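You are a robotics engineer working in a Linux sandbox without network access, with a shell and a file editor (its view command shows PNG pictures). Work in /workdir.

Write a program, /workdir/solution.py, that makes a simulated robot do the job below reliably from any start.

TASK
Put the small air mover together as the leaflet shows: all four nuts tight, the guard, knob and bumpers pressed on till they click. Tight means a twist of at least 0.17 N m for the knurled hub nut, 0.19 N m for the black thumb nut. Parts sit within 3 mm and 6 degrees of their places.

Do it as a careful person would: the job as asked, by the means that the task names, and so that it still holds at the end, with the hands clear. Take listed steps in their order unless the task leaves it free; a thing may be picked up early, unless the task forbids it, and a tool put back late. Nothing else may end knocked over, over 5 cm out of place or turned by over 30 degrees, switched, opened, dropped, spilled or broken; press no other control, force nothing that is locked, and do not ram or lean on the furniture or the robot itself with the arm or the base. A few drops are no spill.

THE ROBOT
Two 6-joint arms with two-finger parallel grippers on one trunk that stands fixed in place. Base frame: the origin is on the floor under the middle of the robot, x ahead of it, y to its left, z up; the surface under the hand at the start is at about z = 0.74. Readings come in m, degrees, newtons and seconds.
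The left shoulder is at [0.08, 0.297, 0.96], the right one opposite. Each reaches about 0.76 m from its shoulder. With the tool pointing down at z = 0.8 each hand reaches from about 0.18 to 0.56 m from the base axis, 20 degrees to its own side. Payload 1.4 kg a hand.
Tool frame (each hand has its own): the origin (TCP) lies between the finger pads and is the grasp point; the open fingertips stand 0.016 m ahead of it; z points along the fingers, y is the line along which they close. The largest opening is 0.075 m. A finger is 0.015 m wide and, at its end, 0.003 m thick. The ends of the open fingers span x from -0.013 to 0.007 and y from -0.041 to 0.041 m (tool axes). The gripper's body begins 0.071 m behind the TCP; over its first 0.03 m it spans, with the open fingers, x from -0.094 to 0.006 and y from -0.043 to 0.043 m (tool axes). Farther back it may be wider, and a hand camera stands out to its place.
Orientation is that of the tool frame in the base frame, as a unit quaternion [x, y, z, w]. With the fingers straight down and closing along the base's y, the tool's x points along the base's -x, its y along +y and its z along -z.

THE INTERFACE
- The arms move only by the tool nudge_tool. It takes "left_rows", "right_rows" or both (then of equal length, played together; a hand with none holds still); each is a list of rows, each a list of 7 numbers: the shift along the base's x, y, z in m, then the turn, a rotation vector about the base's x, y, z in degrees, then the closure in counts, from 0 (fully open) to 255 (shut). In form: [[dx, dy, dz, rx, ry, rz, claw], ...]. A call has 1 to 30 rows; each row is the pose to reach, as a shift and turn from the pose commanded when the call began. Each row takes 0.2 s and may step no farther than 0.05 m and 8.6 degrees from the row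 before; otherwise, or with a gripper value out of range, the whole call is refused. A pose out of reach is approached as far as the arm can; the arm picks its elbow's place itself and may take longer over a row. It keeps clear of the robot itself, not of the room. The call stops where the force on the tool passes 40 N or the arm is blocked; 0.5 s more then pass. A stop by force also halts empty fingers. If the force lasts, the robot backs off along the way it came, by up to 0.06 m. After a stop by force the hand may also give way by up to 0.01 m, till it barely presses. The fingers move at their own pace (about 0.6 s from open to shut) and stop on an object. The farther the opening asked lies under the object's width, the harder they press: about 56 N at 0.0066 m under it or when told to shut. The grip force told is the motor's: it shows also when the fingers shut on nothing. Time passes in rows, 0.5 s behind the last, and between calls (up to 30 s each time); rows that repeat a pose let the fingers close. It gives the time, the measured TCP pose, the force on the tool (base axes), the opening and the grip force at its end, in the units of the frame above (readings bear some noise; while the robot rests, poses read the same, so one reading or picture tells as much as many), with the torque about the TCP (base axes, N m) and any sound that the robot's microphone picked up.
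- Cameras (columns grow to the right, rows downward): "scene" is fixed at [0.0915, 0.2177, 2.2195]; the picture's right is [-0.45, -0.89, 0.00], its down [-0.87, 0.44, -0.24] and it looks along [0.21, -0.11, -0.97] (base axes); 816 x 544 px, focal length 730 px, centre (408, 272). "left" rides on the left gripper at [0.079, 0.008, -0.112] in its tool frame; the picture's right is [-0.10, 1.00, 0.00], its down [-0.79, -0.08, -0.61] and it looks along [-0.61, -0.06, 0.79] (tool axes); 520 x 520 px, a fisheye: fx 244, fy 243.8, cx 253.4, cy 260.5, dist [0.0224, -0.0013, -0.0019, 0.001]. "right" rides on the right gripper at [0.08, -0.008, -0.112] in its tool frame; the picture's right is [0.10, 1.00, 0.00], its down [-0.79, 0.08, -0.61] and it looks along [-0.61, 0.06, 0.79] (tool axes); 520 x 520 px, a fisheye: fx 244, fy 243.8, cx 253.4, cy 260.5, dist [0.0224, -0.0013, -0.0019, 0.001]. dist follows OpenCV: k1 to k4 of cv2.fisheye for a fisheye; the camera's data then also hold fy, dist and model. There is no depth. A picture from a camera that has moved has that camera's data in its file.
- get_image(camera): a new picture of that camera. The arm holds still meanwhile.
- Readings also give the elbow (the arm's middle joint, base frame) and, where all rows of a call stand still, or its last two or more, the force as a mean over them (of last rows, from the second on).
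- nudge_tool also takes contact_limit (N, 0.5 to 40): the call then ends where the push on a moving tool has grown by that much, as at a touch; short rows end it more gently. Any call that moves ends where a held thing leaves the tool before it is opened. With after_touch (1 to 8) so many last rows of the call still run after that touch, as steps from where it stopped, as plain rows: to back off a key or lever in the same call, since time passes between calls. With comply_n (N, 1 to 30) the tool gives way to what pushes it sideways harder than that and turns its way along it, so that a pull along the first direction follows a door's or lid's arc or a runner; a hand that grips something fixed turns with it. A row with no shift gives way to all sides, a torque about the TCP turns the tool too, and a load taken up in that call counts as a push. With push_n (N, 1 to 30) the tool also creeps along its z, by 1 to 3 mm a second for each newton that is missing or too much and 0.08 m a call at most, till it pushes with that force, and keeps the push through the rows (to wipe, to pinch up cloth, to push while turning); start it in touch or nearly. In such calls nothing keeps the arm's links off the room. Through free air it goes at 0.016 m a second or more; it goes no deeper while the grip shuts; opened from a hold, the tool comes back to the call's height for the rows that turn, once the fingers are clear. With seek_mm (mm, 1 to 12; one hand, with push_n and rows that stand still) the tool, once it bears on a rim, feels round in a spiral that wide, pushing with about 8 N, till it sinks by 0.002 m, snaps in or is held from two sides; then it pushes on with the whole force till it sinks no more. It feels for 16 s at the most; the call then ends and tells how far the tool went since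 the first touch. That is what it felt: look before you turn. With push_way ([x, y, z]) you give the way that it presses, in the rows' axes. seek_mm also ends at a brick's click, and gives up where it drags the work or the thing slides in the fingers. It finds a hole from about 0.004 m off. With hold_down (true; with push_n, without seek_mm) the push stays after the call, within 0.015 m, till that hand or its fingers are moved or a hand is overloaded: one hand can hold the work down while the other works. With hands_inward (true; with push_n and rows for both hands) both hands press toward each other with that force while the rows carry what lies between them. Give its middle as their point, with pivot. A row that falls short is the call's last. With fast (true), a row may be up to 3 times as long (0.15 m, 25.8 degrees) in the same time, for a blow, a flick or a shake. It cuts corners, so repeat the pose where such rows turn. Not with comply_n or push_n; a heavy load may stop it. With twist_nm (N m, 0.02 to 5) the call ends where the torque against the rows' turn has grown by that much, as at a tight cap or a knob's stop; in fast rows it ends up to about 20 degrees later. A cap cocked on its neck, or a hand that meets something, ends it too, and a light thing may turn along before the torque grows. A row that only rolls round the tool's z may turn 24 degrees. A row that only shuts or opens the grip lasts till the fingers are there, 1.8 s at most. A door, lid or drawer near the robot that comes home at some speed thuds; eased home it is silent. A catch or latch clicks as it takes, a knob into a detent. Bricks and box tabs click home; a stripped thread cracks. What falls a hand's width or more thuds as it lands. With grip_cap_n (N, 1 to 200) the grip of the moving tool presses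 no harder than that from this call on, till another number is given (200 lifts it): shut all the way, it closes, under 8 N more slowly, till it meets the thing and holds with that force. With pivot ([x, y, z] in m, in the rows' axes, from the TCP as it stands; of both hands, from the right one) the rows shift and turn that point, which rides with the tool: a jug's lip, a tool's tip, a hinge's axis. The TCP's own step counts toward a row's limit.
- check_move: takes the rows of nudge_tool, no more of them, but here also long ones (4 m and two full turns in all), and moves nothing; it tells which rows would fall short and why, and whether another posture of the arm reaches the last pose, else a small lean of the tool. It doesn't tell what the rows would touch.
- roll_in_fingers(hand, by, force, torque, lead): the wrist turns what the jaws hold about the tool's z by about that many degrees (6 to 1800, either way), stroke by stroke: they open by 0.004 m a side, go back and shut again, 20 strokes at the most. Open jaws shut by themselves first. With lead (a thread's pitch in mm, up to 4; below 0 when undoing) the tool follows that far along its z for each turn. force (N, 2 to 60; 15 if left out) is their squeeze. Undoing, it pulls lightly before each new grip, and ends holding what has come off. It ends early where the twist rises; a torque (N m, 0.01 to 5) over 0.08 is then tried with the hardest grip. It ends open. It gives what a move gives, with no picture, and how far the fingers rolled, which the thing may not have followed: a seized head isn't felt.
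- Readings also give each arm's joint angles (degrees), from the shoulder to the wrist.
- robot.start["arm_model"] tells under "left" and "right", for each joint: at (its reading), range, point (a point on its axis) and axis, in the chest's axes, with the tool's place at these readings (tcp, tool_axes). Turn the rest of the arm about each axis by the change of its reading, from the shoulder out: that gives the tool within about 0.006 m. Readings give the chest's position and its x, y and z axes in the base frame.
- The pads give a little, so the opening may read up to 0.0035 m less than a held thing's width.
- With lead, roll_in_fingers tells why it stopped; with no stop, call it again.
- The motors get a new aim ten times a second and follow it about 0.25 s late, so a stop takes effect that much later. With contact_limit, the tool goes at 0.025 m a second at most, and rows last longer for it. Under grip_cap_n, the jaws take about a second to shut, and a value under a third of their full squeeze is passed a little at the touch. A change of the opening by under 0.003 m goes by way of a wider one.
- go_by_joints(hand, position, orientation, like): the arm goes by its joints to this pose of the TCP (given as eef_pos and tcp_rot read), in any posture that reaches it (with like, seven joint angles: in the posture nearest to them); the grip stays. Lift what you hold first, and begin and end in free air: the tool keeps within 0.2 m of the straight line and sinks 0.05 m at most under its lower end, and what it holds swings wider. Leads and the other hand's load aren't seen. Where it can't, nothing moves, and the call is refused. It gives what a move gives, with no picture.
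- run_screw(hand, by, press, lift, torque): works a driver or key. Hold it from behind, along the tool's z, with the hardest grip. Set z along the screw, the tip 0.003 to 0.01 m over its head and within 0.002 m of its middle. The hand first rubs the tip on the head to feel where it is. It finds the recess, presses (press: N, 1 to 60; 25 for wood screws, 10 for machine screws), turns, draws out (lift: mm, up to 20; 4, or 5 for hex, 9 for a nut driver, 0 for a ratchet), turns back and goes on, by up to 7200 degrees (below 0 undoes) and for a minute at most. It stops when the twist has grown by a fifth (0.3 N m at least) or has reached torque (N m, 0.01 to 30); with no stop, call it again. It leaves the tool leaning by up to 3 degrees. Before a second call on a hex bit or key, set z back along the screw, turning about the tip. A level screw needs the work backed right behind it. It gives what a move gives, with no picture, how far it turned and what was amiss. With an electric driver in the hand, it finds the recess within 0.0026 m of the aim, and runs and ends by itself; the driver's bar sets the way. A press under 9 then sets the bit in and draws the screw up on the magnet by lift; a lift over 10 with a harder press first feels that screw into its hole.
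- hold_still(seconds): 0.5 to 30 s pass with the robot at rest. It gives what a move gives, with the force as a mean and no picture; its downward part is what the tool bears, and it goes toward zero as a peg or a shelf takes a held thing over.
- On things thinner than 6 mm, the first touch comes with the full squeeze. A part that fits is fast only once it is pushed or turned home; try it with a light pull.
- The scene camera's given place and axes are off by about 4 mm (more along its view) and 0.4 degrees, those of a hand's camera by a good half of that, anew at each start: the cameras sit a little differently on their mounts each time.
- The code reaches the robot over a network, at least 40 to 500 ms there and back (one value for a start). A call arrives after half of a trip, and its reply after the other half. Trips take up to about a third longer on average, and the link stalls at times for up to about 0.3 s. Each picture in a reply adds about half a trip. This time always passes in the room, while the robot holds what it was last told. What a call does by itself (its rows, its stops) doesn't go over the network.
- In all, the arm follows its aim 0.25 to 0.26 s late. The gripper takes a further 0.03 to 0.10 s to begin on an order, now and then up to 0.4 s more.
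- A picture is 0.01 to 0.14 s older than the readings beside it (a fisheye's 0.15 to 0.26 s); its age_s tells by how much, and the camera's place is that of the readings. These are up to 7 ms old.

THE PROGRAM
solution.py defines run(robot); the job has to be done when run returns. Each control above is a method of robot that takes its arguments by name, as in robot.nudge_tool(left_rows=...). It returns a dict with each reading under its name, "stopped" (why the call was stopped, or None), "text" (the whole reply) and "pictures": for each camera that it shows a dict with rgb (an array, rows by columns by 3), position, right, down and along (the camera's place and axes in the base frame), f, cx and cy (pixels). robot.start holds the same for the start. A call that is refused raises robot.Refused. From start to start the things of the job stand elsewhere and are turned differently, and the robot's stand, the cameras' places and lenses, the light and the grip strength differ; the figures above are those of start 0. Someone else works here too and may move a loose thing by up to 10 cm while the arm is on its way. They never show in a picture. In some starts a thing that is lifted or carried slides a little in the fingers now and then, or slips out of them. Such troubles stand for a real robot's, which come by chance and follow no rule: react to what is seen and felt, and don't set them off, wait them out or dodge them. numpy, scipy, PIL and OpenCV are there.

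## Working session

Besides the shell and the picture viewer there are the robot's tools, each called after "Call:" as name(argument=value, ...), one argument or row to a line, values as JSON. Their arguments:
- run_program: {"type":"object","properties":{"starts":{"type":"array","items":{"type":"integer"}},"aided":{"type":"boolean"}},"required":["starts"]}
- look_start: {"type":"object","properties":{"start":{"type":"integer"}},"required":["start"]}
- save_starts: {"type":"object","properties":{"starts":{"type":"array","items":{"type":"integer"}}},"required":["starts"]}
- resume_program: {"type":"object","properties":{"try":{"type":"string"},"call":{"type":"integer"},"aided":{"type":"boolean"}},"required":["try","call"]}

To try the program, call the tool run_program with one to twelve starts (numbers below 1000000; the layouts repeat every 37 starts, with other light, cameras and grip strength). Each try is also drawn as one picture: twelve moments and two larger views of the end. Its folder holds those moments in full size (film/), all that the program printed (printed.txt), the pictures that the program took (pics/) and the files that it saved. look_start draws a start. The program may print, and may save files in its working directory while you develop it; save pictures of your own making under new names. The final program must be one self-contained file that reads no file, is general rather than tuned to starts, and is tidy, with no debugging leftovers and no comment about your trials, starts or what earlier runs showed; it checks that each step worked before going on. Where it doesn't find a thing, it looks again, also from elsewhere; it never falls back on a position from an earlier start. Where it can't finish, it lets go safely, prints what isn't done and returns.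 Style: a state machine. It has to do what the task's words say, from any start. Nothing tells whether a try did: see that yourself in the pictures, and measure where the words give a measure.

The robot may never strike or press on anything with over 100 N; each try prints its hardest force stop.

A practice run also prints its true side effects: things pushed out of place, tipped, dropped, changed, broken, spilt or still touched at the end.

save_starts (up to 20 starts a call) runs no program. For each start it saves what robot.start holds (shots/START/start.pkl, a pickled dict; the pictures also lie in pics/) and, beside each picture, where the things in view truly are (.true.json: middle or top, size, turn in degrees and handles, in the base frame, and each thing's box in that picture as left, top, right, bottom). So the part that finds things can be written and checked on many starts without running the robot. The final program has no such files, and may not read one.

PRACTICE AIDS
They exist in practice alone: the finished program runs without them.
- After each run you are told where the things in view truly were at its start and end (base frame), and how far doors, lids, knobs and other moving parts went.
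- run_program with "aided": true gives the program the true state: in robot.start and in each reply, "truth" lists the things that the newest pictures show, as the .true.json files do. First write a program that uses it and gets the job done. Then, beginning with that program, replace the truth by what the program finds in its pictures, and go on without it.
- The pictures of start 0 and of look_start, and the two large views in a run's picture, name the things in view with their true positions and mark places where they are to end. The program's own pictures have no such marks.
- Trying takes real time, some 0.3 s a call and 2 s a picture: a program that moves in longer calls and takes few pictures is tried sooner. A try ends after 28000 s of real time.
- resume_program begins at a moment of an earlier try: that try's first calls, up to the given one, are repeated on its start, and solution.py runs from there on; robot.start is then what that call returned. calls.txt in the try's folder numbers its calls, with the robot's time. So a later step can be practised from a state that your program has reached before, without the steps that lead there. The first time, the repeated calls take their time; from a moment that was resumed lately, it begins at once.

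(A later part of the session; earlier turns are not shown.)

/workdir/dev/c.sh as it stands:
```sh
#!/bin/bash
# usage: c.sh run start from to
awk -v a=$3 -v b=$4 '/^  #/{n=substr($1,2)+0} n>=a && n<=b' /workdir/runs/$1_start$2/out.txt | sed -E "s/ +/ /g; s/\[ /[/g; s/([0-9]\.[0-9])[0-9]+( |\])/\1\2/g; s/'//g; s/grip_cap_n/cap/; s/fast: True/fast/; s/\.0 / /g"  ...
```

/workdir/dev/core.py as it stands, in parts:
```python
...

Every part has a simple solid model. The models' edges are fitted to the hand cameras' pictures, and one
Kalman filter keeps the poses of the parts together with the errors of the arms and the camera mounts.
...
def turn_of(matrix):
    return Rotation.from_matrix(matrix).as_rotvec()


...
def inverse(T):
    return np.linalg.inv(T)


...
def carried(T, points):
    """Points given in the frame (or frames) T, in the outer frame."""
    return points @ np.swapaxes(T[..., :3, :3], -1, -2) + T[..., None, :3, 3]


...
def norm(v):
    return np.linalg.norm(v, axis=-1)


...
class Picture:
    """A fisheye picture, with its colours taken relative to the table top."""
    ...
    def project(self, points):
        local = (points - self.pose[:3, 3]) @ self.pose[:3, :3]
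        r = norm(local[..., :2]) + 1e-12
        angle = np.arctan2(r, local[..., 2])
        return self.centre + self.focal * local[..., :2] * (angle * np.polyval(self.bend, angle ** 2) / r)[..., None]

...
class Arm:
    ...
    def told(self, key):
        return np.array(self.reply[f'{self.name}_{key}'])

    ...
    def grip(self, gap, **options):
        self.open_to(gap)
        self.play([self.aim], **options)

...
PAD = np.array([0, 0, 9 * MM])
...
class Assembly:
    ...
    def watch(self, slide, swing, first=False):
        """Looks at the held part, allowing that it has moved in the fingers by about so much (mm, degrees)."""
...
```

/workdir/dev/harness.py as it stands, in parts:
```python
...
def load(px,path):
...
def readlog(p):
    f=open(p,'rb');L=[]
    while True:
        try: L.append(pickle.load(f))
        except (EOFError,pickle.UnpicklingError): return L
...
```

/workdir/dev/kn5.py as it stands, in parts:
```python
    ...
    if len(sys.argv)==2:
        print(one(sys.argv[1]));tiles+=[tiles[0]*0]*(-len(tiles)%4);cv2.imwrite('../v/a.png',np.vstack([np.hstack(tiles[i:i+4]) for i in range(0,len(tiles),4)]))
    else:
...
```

```bash
cd /workdir/dev; grep '^@' ../runs/022_start41/out.txt | awk '$5=="nut"' | cut -c1-130 | awk 'NR>22' | head -60; echo; grep '^@' ../runs/022_start52/out.txt | tail -12 | cut -c1-130; echo;  grep '^@' ../runs/022_start61/out.txt | tail -18 | cut -c1-130
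cat > tr9.py <<'EOF'
from harness import *
d,kind,a,b=sys.argv[1],sys.argv[2],int(sys.argv[3]),int(sys.argv[4]);last=None
for e in readlog(f'../runs/{d}/log.pkl'):
    if a<=e['n']<=b and e['r'].get('truth') and e['name']=='get_image':
        t=[(np.round(x['centre'],3).tolist(),x['tilt'],x['yaw'],x['foot_top_z']) for x in e['r']['truth'] if kind in x['name']]
        if t and t!=last: print(e['n'],t);last=t
EOF
python tr9.py 022_start52 mount 100 294 | cut -c1-250 | head -20; python tr9.py 022_start61 impeller 175 410 | head
```

```text
@ 418-421 t871+12 cpu2 nut REACH 
@ 421-421 t883+0 cpu0 nut CHOOSE nut l10 cost 1.2 from [0.3  0.38] to seat dyaw -75
@ 421-423 t883+7 cpu0 nut REACH 
@ 423-427 t890+6 cpu0 nut GRASP gap 25.0
@ 427-428 t896+4 cpu0 nut CARRY 
@ 428-433 t900+7 cpu4 nut ALIGN miss [-0.17  0.52  9.61] skew [0.08 0.  ] m0.86/28
@ 433-436 t907+6 cpu0 nut FEEL miss [-0.14  4.26 12.2 ] skew [0.56 0.  ] m0.86/28
@ 436-439 t914+4 cpu4 nut ALIGN miss [ 0.23 -0.21 11.16] skew [0.27 0.  ] m0.86/28
@ 439-442 t918+5 cpu2 nut INSERT miss [ 0.82 -0.03 -0.45] skew [0.41 0.  ] m0.83/30 deeper 4.8
@ 442-446 t923+6 cpu2 nut RELEASE miss [0.76 0.17 0.  ] skew [0.42 0.  ] m0.77/47 TRUE [-66.01  78.1   98.  ] yaw -129 tilt 0
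@ 446-446 t929+0 cpu0 nut CHOOSE 
@ 446-518 t929+168 cpu9 nut SCREW turned 2302 z -6.6 m0.76 TRUE [-66.27  77.13  92.  ] yaw 154 tilt 0
@ 518-518 t1097+0 cpu0 nut CHOOSE 
@ 518-569 t1097+139 cpu44 nut SEARCH 
@ 569-569 t1236+0 cpu0 nut CHOOSE nut l30 cost 4.2 from [0.57 0.05] to seat dyaw -75
@ 569-572 t1236+13 cpu2 nut REACH 
@ 572-572 t1249+0 cpu0 nut CHOOSE 
@ 572-621 t1249+134 cpu38 nut SEARCH 
@ 621-621 t1383+0 cpu0 nut CHOOSE nut l30 cost 4.3 from [0.57 0.05] to seat dyaw -75
@ 621-624 t1383+12 cpu2 nut REACH 
@ 624-624 t1395+0 cpu0 nut CHOOSE 
@ 624-673 t1395+133 cpu36 nut SEARCH 
@ 673-673 t1528+0 cpu0 nut CHOOSE nut l30 cost 4.3 from [0.57 0.05] to seat dyaw -75
@ 673-676 t1528+12 cpu2 nut REACH 
@ 676-676 t1540+0 cpu0 nut CHOOSE 
@ 676-725 t1540+134 cpu38 nut SEARCH 
@ 725-725 t1674+0 cpu0 nut CHOOSE nut l30 cost 4.3 from [0.57 0.05] to seat dyaw -75
@ 725-728 t1674+12 cpu2 nut REACH 
@ 728-728 t1686+0 cpu0 nut CHOOSE 
@ 728-777 t1686+131 cpu34 nut SEARCH 
@ 777-777 t1817+0 cpu0 nut CHOOSE nut l30 cost 4.3 from [0.57 0.05] to seat dyaw -75
@ 777-780 t1817+12 cpu2 nut REACH 
@ 780-780 t1828+0 cpu0 nut CHOOSE 
@ 780-833 t1828+136 cpu33 nut SEARCH 
@ 833-833 t1965+0 cpu0 nut CHOOSE nut l30 cost 4.3 from [0.57 0.05] to seat dyaw -75
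@ 833-836 t1965+12 cpu1 nut REACH 
@ 836-836 t1977+0 cpu0 nut CHOOSE 
@ 836-889 t1977+132 cpu31 nut SEARCH 
@ 889-889 t2109+0 cpu0 nut CHOOSE nut l30 cost 4.2 from [0.57 0.05] to seat dyaw -75
@ 889-892 t2109+12 cpu2 nut REACH 
@ 892-892 t2122+0 cpu0 nut CHOOSE 
@ 892-941 t2122+125 cpu29 nut SEARCH 
@ 941-941 t2246+0 cpu0 nut CHOOSE nut l30 cost 4.5 from [0.57 0.05] to seat dyaw -75
@ 941-944 t2246+12 cpu2 nut REACH 
@ 944-944 t2258+0 cpu0 nut CHOOSE 
@ 944-958 t2258+36 cpu10 nut SEARCH 
@ 958-958 t2294+0 cpu0 nut CHOOSE nut l30 cost 4.0 from [0.57 0.05] to seat dyaw -75
@ 958-960 t2294+6 cpu2 nut REACH 
@ 960-960 t2300+0 cpu0 nut CHOOSE 
@ 960-1027 t2300+176 cpu50 nut SEARCH 
@ 1027-1028 t2476+6 cpu0 nut FINISH 

@ 94-98 t181+4 cpu1 mount RELEASE miss [ 0.52 -0.03  0.  ] skew [0.22 0.  ] m0.81/41 TRUE [-36.73 -21.4    7.  ] yaw -25 tilt 0
@ 98-98 t185+0 cpu0 mount CHOOSE mount l0 cost 3.5 from [0.35 0.53] to seat dyaw -93
@ 98-100 t185+6 cpu0 mount REACH 
@ 100-105 t191+6 cpu0 mount GRASP gap 18.6
@ 105-106 t198+2 cpu0 mount CARRY BAD 
@ 106-110 t200+4 cpu1 mount RECOVER 
@ 110-110 t204+0 cpu0 mount CHOOSE 
@ 110-199 t204+195 cpu43 mount SEARCH BAD 
@ 199-203 t399+5 cpu1 mount RECOVER 
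@ 203-203 t404+0 cpu0 mount CHOOSE 
@ 203-293 t404+195 cpu41 mount SEARCH BAD 
@ 293-294 t599+3 cpu0 mount FINISH 

@ 174-174 t340+0 cpu0 impeller CHOOSE impeller r30 cost 4.0 from [ 0.66 -0.29] to seat dyaw 91
@ 174-176 t340+5 cpu0 impeller REACH 
@ 176-180 t344+6 cpu0 impeller GRASP gap 25.2
@ 180-181 t350+3 cpu0 impeller CARRY BAD 
@ 181-185 t353+4 cpu1 impeller RECOVER 
@ 185-185 t357+0 cpu0 impeller CHOOSE 
@ 185-191 t357+13 cpu3 impeller SEARCH 
@ 191-191 t370+0 cpu0 impeller CHOOSE impeller r30 cost 3.8 from [ 0.64 -0.23] to seat dyaw 90
@ 191-193 t370+4 cpu0 impeller REACH 
@ 193-197 t374+6 cpu1 impeller GRASP gap 25.0
@ 197-198 t381+3 cpu0 impeller CARRY BAD 
@ 198-202 t384+4 cpu1 impeller RECOVER 
@ 202-202 t388+0 cpu0 impeller CHOOSE 
@ 202-303 t388+226 cpu45 impeller SEARCH BAD 
@ 303-307 t614+5 cpu1 impeller RECOVER 
@ 307-307 t618+0 cpu0 impeller CHOOSE 
@ 307-409 t618+241 cpu56 impeller SEARCH BAD 
@ 409-410 t859+3 cpu0 impeller FINISH 
100 [([0.351, 0.535, 0.747], 0, 79.0, [0.74, 0.754]), ([0.414, 0.032, 0.754], 0, -118.0, [0.747, 0.761]), ([0.474, -0.008, 0.754], 0, 175.0, [0.747, 0.761])]
110 [([0.42, 0.545, 0.749], 90, 124.0, [0.736, 0.762]), ([0.414, 0.032, 0.754], 0, -118.0, [0.747, 0.761]), ([0.474, -0.008, 0.754], 0, 175.0, [0.747, 0.761])]
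167 [([0.414, 0.032, 0.754], 0, -118.0, [0.747, 0.761]), ([0.474, -0.008, 0.754], 0, 175.0, [0.747, 0.761])]
175 [([0.42, 0.545, 0.749], 90, 124.0, [0.736, 0.762]), ([0.414, 0.032, 0.754], 0, -118.0, [0.747, 0.761]), ([0.474, -0.008, 0.754], 0, 175.0, [0.747, 0.761])]
179 [([0.414, 0.032, 0.754], 0, -118.0, [0.747, 0.761]), ([0.474, -0.008, 0.754], 0, 175.0, [0.747, 0.761])]
183 [([0.42, 0.545, 0.749], 90, 124.0, [0.736, 0.762]), ([0.414, 0.032, 0.754], 0, -118.0, [0.747, 0.761]), ([0.474, -0.008, 0.754], 0, 175.0, [0.747, 0.761])]
185 [([0.414, 0.032, 0.754], 0, -118.0, [0.747, 0.761]), ([0.474, -0.008, 0.754], 0, 175.0, [0.747, 0.761])]
187 [([0.42, 0.545, 0.749], 90, 124.0, [0.736, 0.762]), ([0.414, 0.032, 0.754], 0, -118.0, [0.747, 0.761]), ([0.474, -0.008, 0.754], 0, 175.0, [0.747, 0.761])]
191 [([0.414, 0.032, 0.754], 0, -118.0, [0.747, 0.761]), ([0.474, -0.008, 0.754], 0, 175.0, [0.747, 0.761])]
193 [([0.42, 0.545, 0.749], 90, 124.0, [0.736, 0.762]), ([0.414, 0.032, 0.754], 0, -118.0, [0.747, 0.761]), ([0.474, -0.008, 0.754], 0, 175.0, [0.747, 0.761])]
195 [([0.414, 0.032, 0.754], 0, -118.0, [0.747, 0.761]), ([0.474, -0.008, 0.754], 0, 175.0, [0.747, 0.761])]
203 [([0.42, 0.545, 0.749], 90, 124.0, [0.736, 0.762]), ([0.414, 0.032, 0.754], 0, -118.0, [0.747, 0.761]), ([0.474, -0.008, 0.754], 0, 175.0, [0.747, 0.761])]
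212 [([0.414, 0.032, 0.754], 0, -118.0, [0.747, 0.761]), ([0.474, -0.008, 0.754], 0, 175.0, [0.747, 0.761])]
214 [([0.42, 0.545, 0.749], 90, 124.0, [0.736, 0.762]), ([0.414, 0.032, 0.754], 0, -118.0, [0.747, 0.761]), ([0.474, -0.008, 0.754], 0, 175.0, [0.747, 0.761])]
222 [([0.414, 0.032, 0.754], 0, -118.0, [0.747, 0.761]), ([0.474, -0.008, 0.754], 0, 175.0, [0.747, 0.761])]
224 [([0.42, 0.545, 0.749], 90, 124.0, [0.736, 0.762]), ([0.414, 0.032, 0.754], 0, -118.0, [0.747, 0.761]), ([0.474, -0.008, 0.754], 0, 175.0, [0.747, 0.761])]
228 [([0.414, 0.032, 0.754], 0, -118.0, [0.747, 0.761]), ([0.474, -0.008, 0.754], 0, 175.0, [0.747, 0.761])]
232 [([0.42, 0.545, 0.749], 90, 124.0, [0.736, 0.762]), ([0.414, 0.032, 0.754], 0, -118.0, [0.747, 0.761]), ([0.474, -0.008, 0.754], 0, 175.0, [0.747, 0.761])]
238 [([0.414, 0.032, 0.754], 0, -118.0, [0.747, 0.761]), ([0.474, -0.008, 0.754], 0, 175.0, [0.747, 0.761])]
257 [([0.42, 0.545, 0.749], 90, 124.0, [0.736, 0.762]), ([0.414, 0.032, 0.754], 0, -118.0, [0.747, 0.761]), ([0.474, -0.008, 0.754], 0, 175.0, [0.747, 0.761])]
176 [([0.665, -0.283, 0.754], 0, -2.0, [0.74, 0.768])]
185 [([0.647, -0.222, 0.754], 0, 1.0, [0.74, 0.768])]
202 [([0.625, -0.204, 0.754], 180, -17.0, [0.74, 0.768])]
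```

```bash
cd /workdir/dev; for f in ../runs/01[789]_*/out.txt ../runs/02[02]_*/out.txt; do awk -v f=$(basename $(dirname $f)) '/^@/ && $5=="impeller" && $6=="CHOOSE" && $7=="impeller" {c=$8" "$12" "$13" "$14" "$15" "$16} /^@/ && $5=="impeller" && $6=="GRASP" {g=$8} /^@/ && $5=="impeller" && $6=="CARRY" {print f,c,g,$7}' $f; done | sort -k2,2 | cut -c1-90 | awk '{print}' | column -c 200 | head -70
```

```text
bash: column: command not found
```

```bash
cd /workdir/dev; ./c.sh 022 61 174 202 | cut -c1-170; ./c.sh 022 41 395 421 | cut -c1-170 | tail -30
```

```text
 #174 look r fin0.83/38 low0.71/616 mou0.74/6 mou0.68/22 mou0.80/20 mot0.77/320
@ 170-174 t334+5 cpu1 motor RELEASE miss [-0.1 0.3 0. ] skew [0.3 -0.0] m0.77/320 TRUE [0.3 -0.2 21. ] yaw -120 tilt 0
@ 174-174 t340+0 cpu0 impeller CHOOSE impeller r30 cost 4 from [0.6 -0.2] to seat dyaw 91
 #175 t344 r 13r [182.4 -243.7 -52.7] 36d c121 -> [659.4 -284.6 817.7] F[-9.4 0.5 0.5] Mz0 g39.3/0 
 #176 look r fin0.85/37 low0.77/89 imp0.79/227 gri0.82/77
@ 174-176 t340+5 cpu0 impeller REACH 
 #177 t347 r 7r [0.1 0.5 -44.6] 2d c121 -> [659.8 -284.4 774.5] F[-1.5 -0.4 2.3] Mz-0 g39.3/0 
 #178 look r fin0.76/36 low0.77/52 imp0.79/202 gri0.84/67
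 #179 t349 r 1r [0. 0. 0.] 0d c212 {cap: 200} -> [663.2 -284.3 774.8] F[7. 0.4 3.3] Mz-0.1 g25.2/56 
 #180 t350 r 4r [-1.4 -0 29.4] 0d c212 -> [659.3 -283.5 795.9] F[0.7 0.4 -3.3] Mz-0 g25.2/56 
@ 176-180 t344+6 cpu0 impeller GRASP gap 25.2
 #181 t353 r 14r [-180.4 242.7 81.4] 23d c212 -> [590.4 -128. 920.5] F[-5.3 -2.9 -0.8] Mz-0 g12.5/0 STOP stopped in row 9 (right hand): the held thing left the tool;
impeller, carry: the right arm was stopped on its way
@ 180-181 t350+3 cpu0 impeller CARRY BAD 
 #182 t354 r 1r [0. 0. 0.] 0d c212 -> [592.2 -129.7 920.9] F[-7.2 -2. -0.8] Mz-0 g12.5/0 
 #183 t355 r 1r [0. 0. 0.] 0d c168 {cap: 200} -> [592.3 -129.5 921. ] F[-7.4 -2.5 -1.9] Mz-0 g25.3/0 
 #184 t357 r 6r [-1.4 -0.4 40.6] 0d c168 -> [592.1 -130. 961.3] F[-7.7 -2.6 -2.8] Mz-0 g25.3/0 
 #185 look r fin0.84/38 low0.78/271 mou0.82/6 mou0.71/14 mot0.75/143 gri0.85/25
@ 181-185 t353+4 cpu1 impeller RECOVER 
@ 185-185 t357+0 cpu0 impeller CHOOSE 
 #186 t361 r 9r [28 -115.8 -57.8] 39d c168 -> [619.6 -244.5 903.9] F[-10. -1.6 -1.6] Mz0 g25.3/0 
 #187 look r fin0.84/38 low0.75/114 gri0.79/79
 #188 t366 r 13r [4.3 0.2 8.5] 61d c168 -> [620.2 -246.9 907.2] F[-2.9 0.4 -1.4] Mz-0 g25.3/0 
 #189 look r fin0.83/38 low0.69/529 mou0.77/13 mou0.73/20 mou0.64/25 mot0.54/336 gri0.87/17
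 #190 t370 r 10r [-76.9 233.2 -1.6] 36d c168 -> [543.4 -12.5 905.6] F[6.5 4. -0.1] Mz0 g25.3/0 
 #191 look r fin0.81/38 low0.72/483 mou0.63/11 mou0.68/12 mot0.81/284
@ 185-191 t357+13 cpu3 impeller SEARCH 
@ 191-191 t370+0 cpu0 impeller CHOOSE impeller r30 cost 3.8 from [0.6 -0.2] to seat dyaw 90
 #192 t374 r 10r [99.1 -208.9 -92.9] 11d c121 -> [642. -222.5 817.5] F[-5.3 -0.4 2. ] Mz-0 g39.1/0 
 #193 look r fin0.83/38 low0.71/199 imp0.76/229 gri0.85/21
@ 191-193 t370+4 cpu0 impeller REACH 
 #194 t377 r 7r [0.3 -2.6 -44.0] 1d c121 -> [643.9 -224.1 774.7] F[0.1 0.3 2.3] Mz-0 g39.1/0 
 #195 look r fin0.73/38 low0.64/103 imp0.73/221 gri0.87/8
 #196 t379 r 1r [0. 0. 0.] 0d c212 {cap: 200} -> [644.5 -223.4 773.6] F[-0.4 0.3 2.9] Mz0 g25.0/55 
 #197 t381 r 4r [-1.4 -0.1 29.3 ] 0d c212 -> [641.9 -222.8 796.4] F[3.6 0.5 -4.4] Mz0 g25.0/56 
@ 193-197 t374+6 cpu1 impeller GRASP gap 25.0
 #198 t384 r 13r [-163.1 182.1 81.4] 15d c212 -> [491.6 -46.9 912.5] F[0.7 0.6 -1.1] Mz-0 g12.5/0 STOP stopped in row 12 (right hand): the held thing left the tool; 
impeller, carry: the right arm was stopped on its way
@ 197-198 t381+3 cpu0 impeller CARRY BAD 
 #199 t385 r 1r [0. 0. 0.] 0d c212 -> [490.4 -48.4 912.1] F[0. -0.8 -1.6] Mz-0 g12.5/0 
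 #200 t386 r 1r [0. 0. 0.] 0d c168 {cap: 200} -> [490.5 -48.5 912.3] F[2.2 2.4 -0.1] Mz-0 g25.5/0 
 #201 t388 r 6r [-1.2 -0.7 41.7] 0d c168 -> [490.9 -49.5 953.7] F[0.2 0.9 -2.5] Mz-0 g25.5/0 
 #202 look r fin0.84/37 low0.71/542 mou0.72/21 mou0.82/19 mot0.79/304
@ 198-202 t384+4 cpu1 impeller RECOVER 
@ 202-202 t388+0 cpu0 impeller CHOOSE 
 #396 t822 r 1r [0. 0. 0.] 0d c122 -> [437.6 -101.6 861.2] F[-3.8 -1.5 -0.8] Mz0 g38.5/0 
 #397 t825 r 11r [-2.3 4.5 -0.3 ] 159d c122 {fast} -> [433.6 -99.2 857.9] F[4.4 3.9 -1.1] Mz-0 g38.5/0 
 #398 look r fin0.71/34 low0.70/189 upp0.80/251 imp0.61/14 kno0.81/41 hub0.64/15 nut0.74/48 gri0.81/34
 #399 t828 r 2r [-2.8 0.3 -0.7] 1d c122 -> [432.5 -98.4 857.8] F[-1.5 -0.5 -1.3] Mz-0 g38.5/0 
 #400 t830 r 1r [0. 0. 0.] 0d c255 {cap: 15} -> [431.8 -98.2 857.3] F[6. 3.1 0.5] Mz-0 g23.9/13 
 #401 t834 r 12r [3.3 -3.8 0.3] 159d c255 {fast, twist_nm: 0.15} -> [434.4 -102.3 857.9] F[4.1 1.3 0. ] Mz0 g23.9/10 
 #402 t835 r 1r [0. 0. 0.] 0d c122 -> [434.1 -103.5 857.3] F[-2.8 -0.8 -1.4] Mz0 g38.8/0 
 #403 t838 r 12r [-2.2 4.4 -0.4] 159d c122 {fast} -> [430.9 -99.5 857.4] F[5.2 3.2 -1.2] Mz-0 g38.8/0 
 #404 t840 r 1r [0. 0. 0.] 0d c255 {cap: 15} -> [431.8 -98.2 857.7] F[3.3 1.6 0.1] Mz-0 g25.1/14 
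 #405 t845 r 12r [2.5 -4.4 0.2] 159d c255 {fast, twist_nm: 0.15} -> [434.6 -101.6 858.1] F[3.8 1.9 1. ] Mz0 g25.0/13 
 #406 t846 r 1r [0. 0. 0.] 0d c122 -> [435.1 -102.2 858. ] F[3.3 0.5 0.4] Mz0 g39.1/0 
 #407 t850 r 12r [-2.4 4.4 -0.7] 159d c122 {fast} -> [430.4 -100. 856.8] F[5.3 4.1 -0.9] Mz-0 g39.1/0 
 #408 t852 r 1r [0. 0. 0.] 0d c255 {cap: 15} -> [432. -98.6 857.4] F[1.9 0.9 1. ] Mz-0 g24.8/14 
 #409 t855 r 11r [2.4 -4.4 0.2] 159d c255 {fast, twist_nm: 0.15} -> [432.8 -101.6 854.1] F[-5.9 -1.6 -0.6] Mz-0.1 g25.5/16 STOP stopped in row 7 (right hand): the to
 #410 t856 r 1r [0. 0. 0.] 0d c122 -> [433.8 -102.1 855.6] F[-5. -3.7 0.3] Mz-0 g38.9/0 
 #411 t858 r 7r [1.8 3.4 4.6] 115d c122 {fast} -> [432.3 -101.1 856.6] F[2.8 2.1 -0.7] Mz-0 g38.9/0 
 #412 look r fin0.68/32 low0.73/188 upp0.78/255 imp0.52/12 kno0.83/39 hub0.69/9 nut0.75/47 gri0.79/36
 #413 t862 r 4r [-5.8 1.5 -4.0] 4d c122 -> [431.7 -98.4 856.2] F[-5.1 -3.6 0.1] Mz0 g38.9/0 
 #414 t863 r 1r [0. 0. 0.] 0d c255 {cap: 200} -> [431.5 -98.6 856.5] F[-1.8 -1.3 1.9] Mz0 g23.7/50 
 #415 t868 r 25r [0.9 -0.7 -3.5] 70d c255 {fast: False, twist_nm: 0.27} -> [432.3 -100.3 855.8] F[5.1 4. 3.2] Mz-0.1 g23.1/50 STOP stopped in row 8 (right hand): the
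 #416 t869 r 1r [0. 0. 0.] 0d c122 -> [430.9 -100.8 854.3] F[2.3 1.4 -0.9] Mz-0 g39.3/0 
 #417 t871 r 5r [-1 -0.7 32.1] 0d c122 -> [430.8 -101.1 885. ] F[-0.1 0.2 -2.9] Mz-0 g39.3/0 
 #418 look r fin0.83/37 low0.67/209 upp0.81/249 imp0.58/43 cap0.82/83 kno0.79/36 hub0.78/38 nut0.73/43 gri0.81/27
@ 352-418 t713+158 cpu10 nut SCREW turned 2321 z -6.2 m0.7 TRUE [101.1 -9.1 92. ] yaw 151 tilt 0
@ 418-418 t871+0 cpu0 nut CHOOSE nut l30 cost 4.2 from [0.5 0.0] to seat dyaw -75
 #419 t878 r 25r [-160.8 -394.7 77.3] 138d c122 -> [268. -495.5 965.8] F[2.7 -2. 0.9] Mz0 g39.3/0 
 #420 t883 l 20r [311.5 -412.5 -170.3] 103d c122 -> [574.6 52.6 790.5] F[-9.6 3.9 -0.1] Mz0 g39.5/0 
 #421 look l fin0.85/38 low0.49/146 upp0.58/162
@ 418-421 t871+12 cpu2 nut REACH 
@ 421-421 t883+0 cpu0 nut CHOOSE nut l10 cost 1.2 from [0.3 0.3] to seat dyaw -75
```

```bash
cd /workdir/dev; for f in ../runs/01[789]_*/out.txt ../runs/02[02]_*/out.txt; do awk -v f=$(basename $(dirname $f)) '/^@/ && $5=="impeller" && $6=="CHOOSE" && $7=="impeller" {c=$8" "$12" "$13" "$14" "$15" "$16} /^@/ && $5=="impeller" && $6=="GRASP" {g=$8} /^@/ && $5=="impeller" && $6=="CARRY" {print f,c,g,$7}' $f; done | sort -k2,2 | sed 's/_start/:/' | awk '{printf "%s %s %s %s %s | ", $1,$2,$3,$(NF-1),$NF} END{print ""}' | fold -w 220; grep -n 'nut' ../runs/022_start41/out.txt | grep '@\|not between' | head -12 | cut -c1-140; python tr9.py 022_start41 'thumb' 0 420 | cut -c1-220 | awk '{k=$0; sub(/^[0-9]+ /,"",k); if (index(k,"0.56")>0 && n++<12) print}'
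```

```text
017:19 l30 [ seat 23.5 | 019:56 l30 [ seat 23.9 | 017:1 r10 [ seat 24.8 | 017:3 r10 [ seat 25.1 | 018:11 r10 [ to 25.1 | 018:16 r10 [ seat 24.7 | 018:3 r10 [ 16.4 BAD | 018:3 r10 [ seat 24.7 | 018:5 r10 [ seat 24.9 | 019
:16 r10 [ seat 24.6 | 019:38 r10 [ seat 24.6 | 019:5 r10 [ seat 24.7 | 020:22 r10 [ to 25.1 | 020:25 r10 [ seat 25.0 | 020:27 r10 [ seat 24.9 | 020:28 r10 [ seat 24.8 | 022:40 r10 [ seat 24.6 | 022:48 r10 [ to 24.9 | 022
:64 r10 [ seat 24.8 | 017:0 r20 [ seat 23.9 | 017:15 r20 [ seat 24.7 | 017:2 r20 [ seat 23.6 | 018:0 r20 [ seat 23.3 | 018:4 r20 [ seat 25.2 | 018:7 r20 [ seat 24.6 | 019:39 r20 [ seat 23.6 | 019:6 r20 [ seat 24.1 | 020:
20 r20 [ seat 24.6 | 020:21 r20 [ seat 25.0 | 020:29 r20 [ seat 24.8 | 022:37 r20 [ seat 23.4 | 022:41 r20 [ seat 25.1 | 022:44 r20 [ seat 24.4 | 022:58 r20 [ seat 25.0 | 017:10 r30 [ seat 24.8 | 017:12 r30 [ seat 24.1 |
 017:18 r30 [ seat 24.9 | 017:6 r30 [ seat 23.6 | 017:8 r30 [ seat 25.3 | 018:14 r30 [ seat 25.1 | 018:17 r30 [ seat 23.5 | 018:6 r30 [ seat 24.0 | 018:9 r30 [ seat 24.8 | 019:13 r30 [ seat 24.3 | 019:13 r30 [ 23.8 BAD |
 019:14 r30 [ seat 24.7 | 019:45 r30 [ seat 24.7 | 019:47 r30 [ seat 24.8 | 019:55 r30 [ seat 25.1 | 019:9 r30 [ seat 24.7 | 020:23 r30 [ to 24.3 | 020:23 r30 [ 24.0 BAD | 020:23 r30 [ 24.7 BAD | 020:24 r30 [ seat 24.8 |
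 020:26 r30 [ seat 24.9 | 020:30 r30 [ seat 24.4 | 020:31 r30 [ seat 24.6 | 022:49 r30 [ to 24.7 | 022:54 r30 [ to 23.4 | 022:61 r30 [ 25.0 BAD | 022:61 r30 [ 25.2 BAD | 022:63 r30 [ seat 24.9 | 017:19 r38 [ 15.1 BAD | 0
17:19 r38 [ [ 25.3 | 019:56 r38 [ [ 25.0 | 
171:@ 127-127 t259+0 cpu0 hub nut CHOOSE hub nut r10 cost 1.2 from [ 0.49 -0.31] to seat dyaw 45
174:@ 127-129 t259+6 cpu1 hub nut REACH 
179:@ 129-133 t264+7 cpu1 hub nut GRASP gap 22.5
181:@ 133-134 t272+4 cpu0 hub nut CARRY 
185:@ 134-137 t275+4 cpu3 hub nut ALIGN miss [ 0.1  -0.28  8.96] skew [0.36 0.  ] m0.67/31
189:@ 137-140 t279+6 cpu0 hub nut FEEL miss [-2.96  4.61  9.11] skew [0.29 0.  ] m0.67/31
193:@ 140-143 t285+4 cpu3 hub nut ALIGN miss [-0.38  1.48 12.26] skew [0.33 0.  ] m0.62/31
197:@ 143-146 t290+5 cpu1 hub nut INSERT miss [ 1.25  0.59 -1.02] skew [0.16 0.  ] m0.72/31 deeper 3.3
202:@ 146-150 t294+6 cpu1 hub nut RELEASE miss [1.04 0.6  0.  ] skew [0.2 0. ] m0.73/37 TRUE [-1.11 -0.37 79.  ] yaw -13 tilt 0
203:@ 150-150 t300+0 cpu0 hub nut CHOOSE 
270:@ 150-216 t300+155 cpu8 hub nut SCREW turned 2263 z -7.4 m0.84 TRUE [-0.15 -0.63 72.  ] yaw -36 tilt 0
378:@ 295-295 t602+0 cpu1 nut CHOOSE nut l30 cost 6.9 from [0.56 0.05] to seat dyaw -75
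3 [([0.385, 0.169, 0.748], 0, 119.0, [0.74, 0.755]), ([0.303, 0.367, 0.748], 0, -140.0, [0.74, 0.755]), ([0.563, 0.04, 0.748], 0, -166.0, [0.74, 0.755])]
299 [([0.385, 0.169, 0.748], 0, 119.0, [0.74, 0.755]), ([0.303, 0.367, 0.748], 0, -140.0, [0.74, 0.755]), ([0.569, 0.044, 0.752], 90, 124.0, [0.735, 0.769])]
313 [([0.437, -0.11, 0.883], 1, 98.0, [0.875, 0.89]), ([0.303, 0.367, 0.748], 0, -140.0, [0.74, 0.755]), ([0.569, 0.044, 0.752], 90, 124.0, [0.735, 0.769])]
315 [([0.437, -0.109, 0.857], 1, 98.0, [0.85, 0.865]), ([0.303, 0.367, 0.748], 0, -140.0, [0.74, 0.755]), ([0.569, 0.044, 0.752], 90, 124.0, [0.735, 0.769])]
317 [([0.437, -0.111, 0.856], 0, 98.0, [0.849, 0.864]), ([0.303, 0.367, 0.748], 0, -140.0, [0.74, 0.755]), ([0.569, 0.044, 0.752], 90, 124.0, [0.735, 0.769])]
321 [([0.429, -0.107, 0.854], 0, 98.0, [0.846, 0.861]), ([0.303, 0.367, 0.748], 0, -140.0, [0.74, 0.755]), ([0.569, 0.044, 0.752], 90, 124.0, [0.735, 0.769])]
323 [([0.434, -0.107, 0.859], 0, 98.0, [0.852, 0.867]), ([0.303, 0.367, 0.748], 0, -140.0, [0.74, 0.755]), ([0.569, 0.044, 0.752], 90, 124.0, [0.735, 0.769])]
325 [([0.436, -0.111, 0.855], 0, 99.0, [0.847, 0.863]), ([0.303, 0.367, 0.748], 0, -140.0, [0.74, 0.755]), ([0.569, 0.044, 0.752], 90, 124.0, [0.735, 0.769])]
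329 [([0.434, -0.112, 0.857], 0, 98.0, [0.849, 0.865]), ([0.303, 0.367, 0.748], 0, -140.0, [0.74, 0.755]), ([0.569, 0.044, 0.752], 90, 124.0, [0.735, 0.769])]
331 [([0.437, -0.11, 0.859], 0, 98.0, [0.852, 0.867]), ([0.303, 0.367, 0.748], 0, -140.0, [0.74, 0.755]), ([0.569, 0.044, 0.752], 90, 124.0, [0.735, 0.769])]
335 [([0.436, -0.11, 0.855], 0, 98.0, [0.847, 0.863]), ([0.303, 0.367, 0.748], 0, -140.0, [0.74, 0.755]), ([0.569, 0.044, 0.752], 90, 124.0, [0.735, 0.769])]
337 [([0.433, -0.112, 0.858], 0, 98.0, [0.85, 0.865]), ([0.303, 0.367, 0.748], 0, -140.0, [0.74, 0.755]), ([0.569, 0.044, 0.752], 90, 124.0, [0.735, 0.769])]
```

```bash
cd /workdir/dev; export OMP_NUM_THREADS=1 OPENBLAS_NUM_THREADS=1
cat > sl2.py <<'EOF'
# how parts moved in the fingers during the carry: from ALIGN snapshots
from harness import *
from core import *
import re,glob
def one(d):
    out=[];L=re.findall(r'@ (\d+)-(\d+) \S+ \S+ ([a-z ]+) ([A-Z]+)',open(f'{d}/out.txt').read())
    log={e['n']:e for e in readlog(f'{d}/log.pkl') if e['name']=='get_image' and any(int(a)+1==e['n'] for a,b,k,s in L if s=='ALIGN')}
    for (a0,b0,k0,s0),(a,b,k,s),g in zip(L[1:],L[2:],L):
        if s0=='CARRY' and s=='ALIGN' and g[3]=='GRASP':
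            class F:
                Refused=ZeroDivisionError
                def get_image(s,**k): return log[int(a)+1]['r']
            A,st=load(F(),f'{d}/snap/{int(a):04d}.pkl');p=A.arm.held;before=p.local.copy()
            try: A.watch(1.5,3,True)
            except Exception as e: pass
            sp=lambda T:carried(inverse(T),PAD[None])[0]*1e3
            out.append((os.path.basename(d),p.kind,round(np.degrees(np.arccos(-A.leg.hold[2,2]))),A.arm.name[0],sp(before)[2],sp(p.local)[2]-sp(before)[2],norm((sp(p.local)-sp(before))[:2]),np.degrees(turn_of(p.local[:3,:3]@before[:3,:3].T))[1],sp(p.local)[2]-p.grip.tip))
    return out
from multiprocessing import Pool
R=sum(Pool(2).map(one,sorted(glob.glob('../runs/022_*')+glob.glob('../runs/020_*'))),[]);pickle.dump(R,open('../tmp/sl2.pkl','wb'))
for r in sorted([r for r in R if r[1]=='impeller'],key=lambda r:r[2]): print(r[0][2:],r[2],r[3],np.array(r[4:]))
print('others with large moves')
for r in R:
    if r[1]!='impeller' and (abs(r[5])>2.5 or abs(r[7])>4): print(r[:4],np.array(r[4:]))
print(len(R))
EOF
timeout 560 python sl2.py 2>&1 | tail -70
```

```text
0_start22 10 r [15.11 -0.13  0.08  0.08  6.99]
0_start25 10 r [15.5  -0.78  1.52 -0.71  6.71]
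0_start27 10 r [15.68 -0.12  0.53  0.09  7.56]
0_start28 10 r [14.59 -0.84  0.51 -0.77  5.75]
2_start40 10 r [17.42 -0.44  0.1  -0.42  8.98]
2_start48 10 r [16.18 -0.66  0.09 -0.12  7.52]
2_start64 10 r [17.07  0.38  0.39  0.01  9.44]
0_start20 20 r [16.52 -0.55  0.52  0.55  7.97]
0_start21 20 r [16.95 -0.7   0.71 -1.53  8.25]
0_start29 20 r [16.52 -0.44  0.54 -0.14  8.08]
2_start37 20 r [15.19  0.28  0.34  0.05  7.47]
2_start41 20 r [16.83 -1.56  1.27 -0.39  7.26]
2_start44 20 r [17.35  0.14  0.89 -1.02  9.49]
2_start58 20 r [15.83 -1.31  1.08  0.27  6.53]
0_start23 30 r [15.4   0.43  1.09 -0.04  7.83]
0_start24 30 r [17.72  0.12  0.53 -1.28  9.83]
0_start26 30 r [17.01  0.1   0.07  0.17  9.11]
0_start30 30 r [17.36 -0.17  1.22 -0.22  9.19]
0_start31 30 r [19.39 -0.16  0.43 -0.22 11.23]
2_start49 30 r [16.35 -0.01  0.88  0.25  8.34]
2_start54 30 r [17.2  11.71  0.11  1.59 20.91]
2_start63 30 r [18.87 -1.31  1.45 -0.16  9.56]
others with large moves
('020_start20', 'motor', 0, 'r') [43.32 -2.62  0.55  1.95  4.7 ]
('020_start22', 'motor', 0, 'r') [42.42 -2.83  0.34  1.24  3.59]
('020_start24', 'mount', 20, 'l') [10.92 -3.03  0.49 -0.03  4.89]
('020_start24', 'motor', 20, 'r') [45.09 -2.8   0.62  1.69  6.29]
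('020_start24', 'hub nut', 52, 'r') [17.74 -5.47  0.59  0.31  9.27]
('020_start24', 'grille', 38, 'r') [69.86 -3.82  0.92 -1.69 10.04]
('020_start28', 'motor', 10, 'r') [44.52 -2.61  0.36  1.92  5.91]
('020_start31', 'motor', 10, 'r') [43.95 -2.82  1.23  1.31  5.12]
('022_start40', 'guard', 10, 'r') [22.51 -3.05  2.08 -0.59  5.46]
('022_start41', 'nut', 20, 'r') [14.85 -5.07  1.16 -0.04  5.79]
('022_start63', 'guard', 45, 'r') [24.13 -1.08  1.44  4.78  9.05]
420
```

```bash
cd /workdir/dev; export OMP_NUM_THREADS=1 OPENBLAS_NUM_THREADS=1
cat > v9.py <<'EOF'
from harness import *
from core import *
rows=[]
for d,a,b,P,size in [('022_start52',106,294,(0.42,0.545,0.749),.03),('022_start41',296,1028,(0.569,0.044,0.752),.03),('022_start61',198,410,(0.625,-0.204,0.754),.085)]:
    c=[]
    for e in readlog(f'../runs/{d}/log.pkl'):
        if a<=e['n']<=b and e['name']=='get_image':
            p=Picture(list(e['r']['pictures'].values())[0]);p.pose=p.told;q=p.project(np.array(P));dist=norm(p.told[:3,3]-P)
            if norm(q-260)<215: c.append((dist,e['n'],p,q))
    c.sort(key=lambda t:t[0]);t=[];used=[]
    for dist,n,p,q in c:
        if any(norm(p.told[:3,3]-u)<.04 for u in used): continue
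        used.append(p.told[:3,3]);w=int(2*244*(size+.02)/dist)
        im=cv2.getRectSubPix(p.rgb,(w,w),tuple(map(float,q)));im=cv2.resize(im.astype(np.uint8)[::-1,::-1,::-1],(260,260),interpolation=cv2.INTER_CUBIC);cv2.putText(im,f'{n} {dist:.2f}',(3,14),0,.5,(0,255,255),1);t.append(im)
    t=t[:5];rows.append(np.hstack(t+[t[0]*0]*(5-len(t))))
cv2.imwrite('../v/a.png',np.vstack(rows))
EOF
python v9.py; ./c.sh 022 41 294 302 | cut -c1-170
```

```text
 #294 t602 l 6r [-0.2 0.1 47.7] 0d c48 -> [383.3 41. 885.4] F[-0.3 0.1 -2.6] Mz-0 g60.6/0 
 #295 look l fin0.82/36 low0.55/171 upp0.76/460 imp0.57/73 cap0.86/68 kno0.82/15 hub0.32/39
@ 291-295 t596+6 cpu1 upper RELEASE miss [0.3 0.2 0. ] skew [0.1 -0.7] m0.76/460 TRUE [0 -0.4 44. ] yaw 0 tilt 0
@ 295-295 t602+0 cpu1 nut CHOOSE nut l30 cost 6.9 from [0.5 0.0] to seat dyaw -75
 #296 t610 l 21r [186.8 -5.7 -94.9] 114d c122 -> [573. 35.4 797.6] F[-1. 0. 1.4] Mz0 g39.8/0 
 #297 look l fin0.85/38 low0.54/116 upp0.62/118 nut0.84/49
@ 295-297 t602+8 cpu1 nut REACH 
 #298 t614 l 7r [-5.2 9.1 -38.0] 2d c122 -> [563.8 47. 757.2] F[-2.2 1.7 2. ] Mz0 g39.8/0 
 #299 look l fin0.85/38 low0.51/96 upp0.38/59
nut, grasp: the part is not between the fingers
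@ 297-299 t610+4 cpu2 nut GRASP BAD gap 39.8
 #300 t618 l 1r [-3.4 5.1 -2.6] 2d c122 -> [565.4 47.9 756.4] F[7.2 -2.7 3.6] Mz0 g39.8/0 
 #301 t619 l 1r [0. 0. 0.] 0d c75 {cap: 200} -> [559.5 48.7 756.9] F[-3.4 1.3 4. ] Mz-0 g52.6/0 
 #302 t621 l 6r [1.4 -0.6 44.7] 0d c75 -> [562.1 49.3 793.5] F[1.1 -1.5 -2.5] Mz0 g52.6/0 
```

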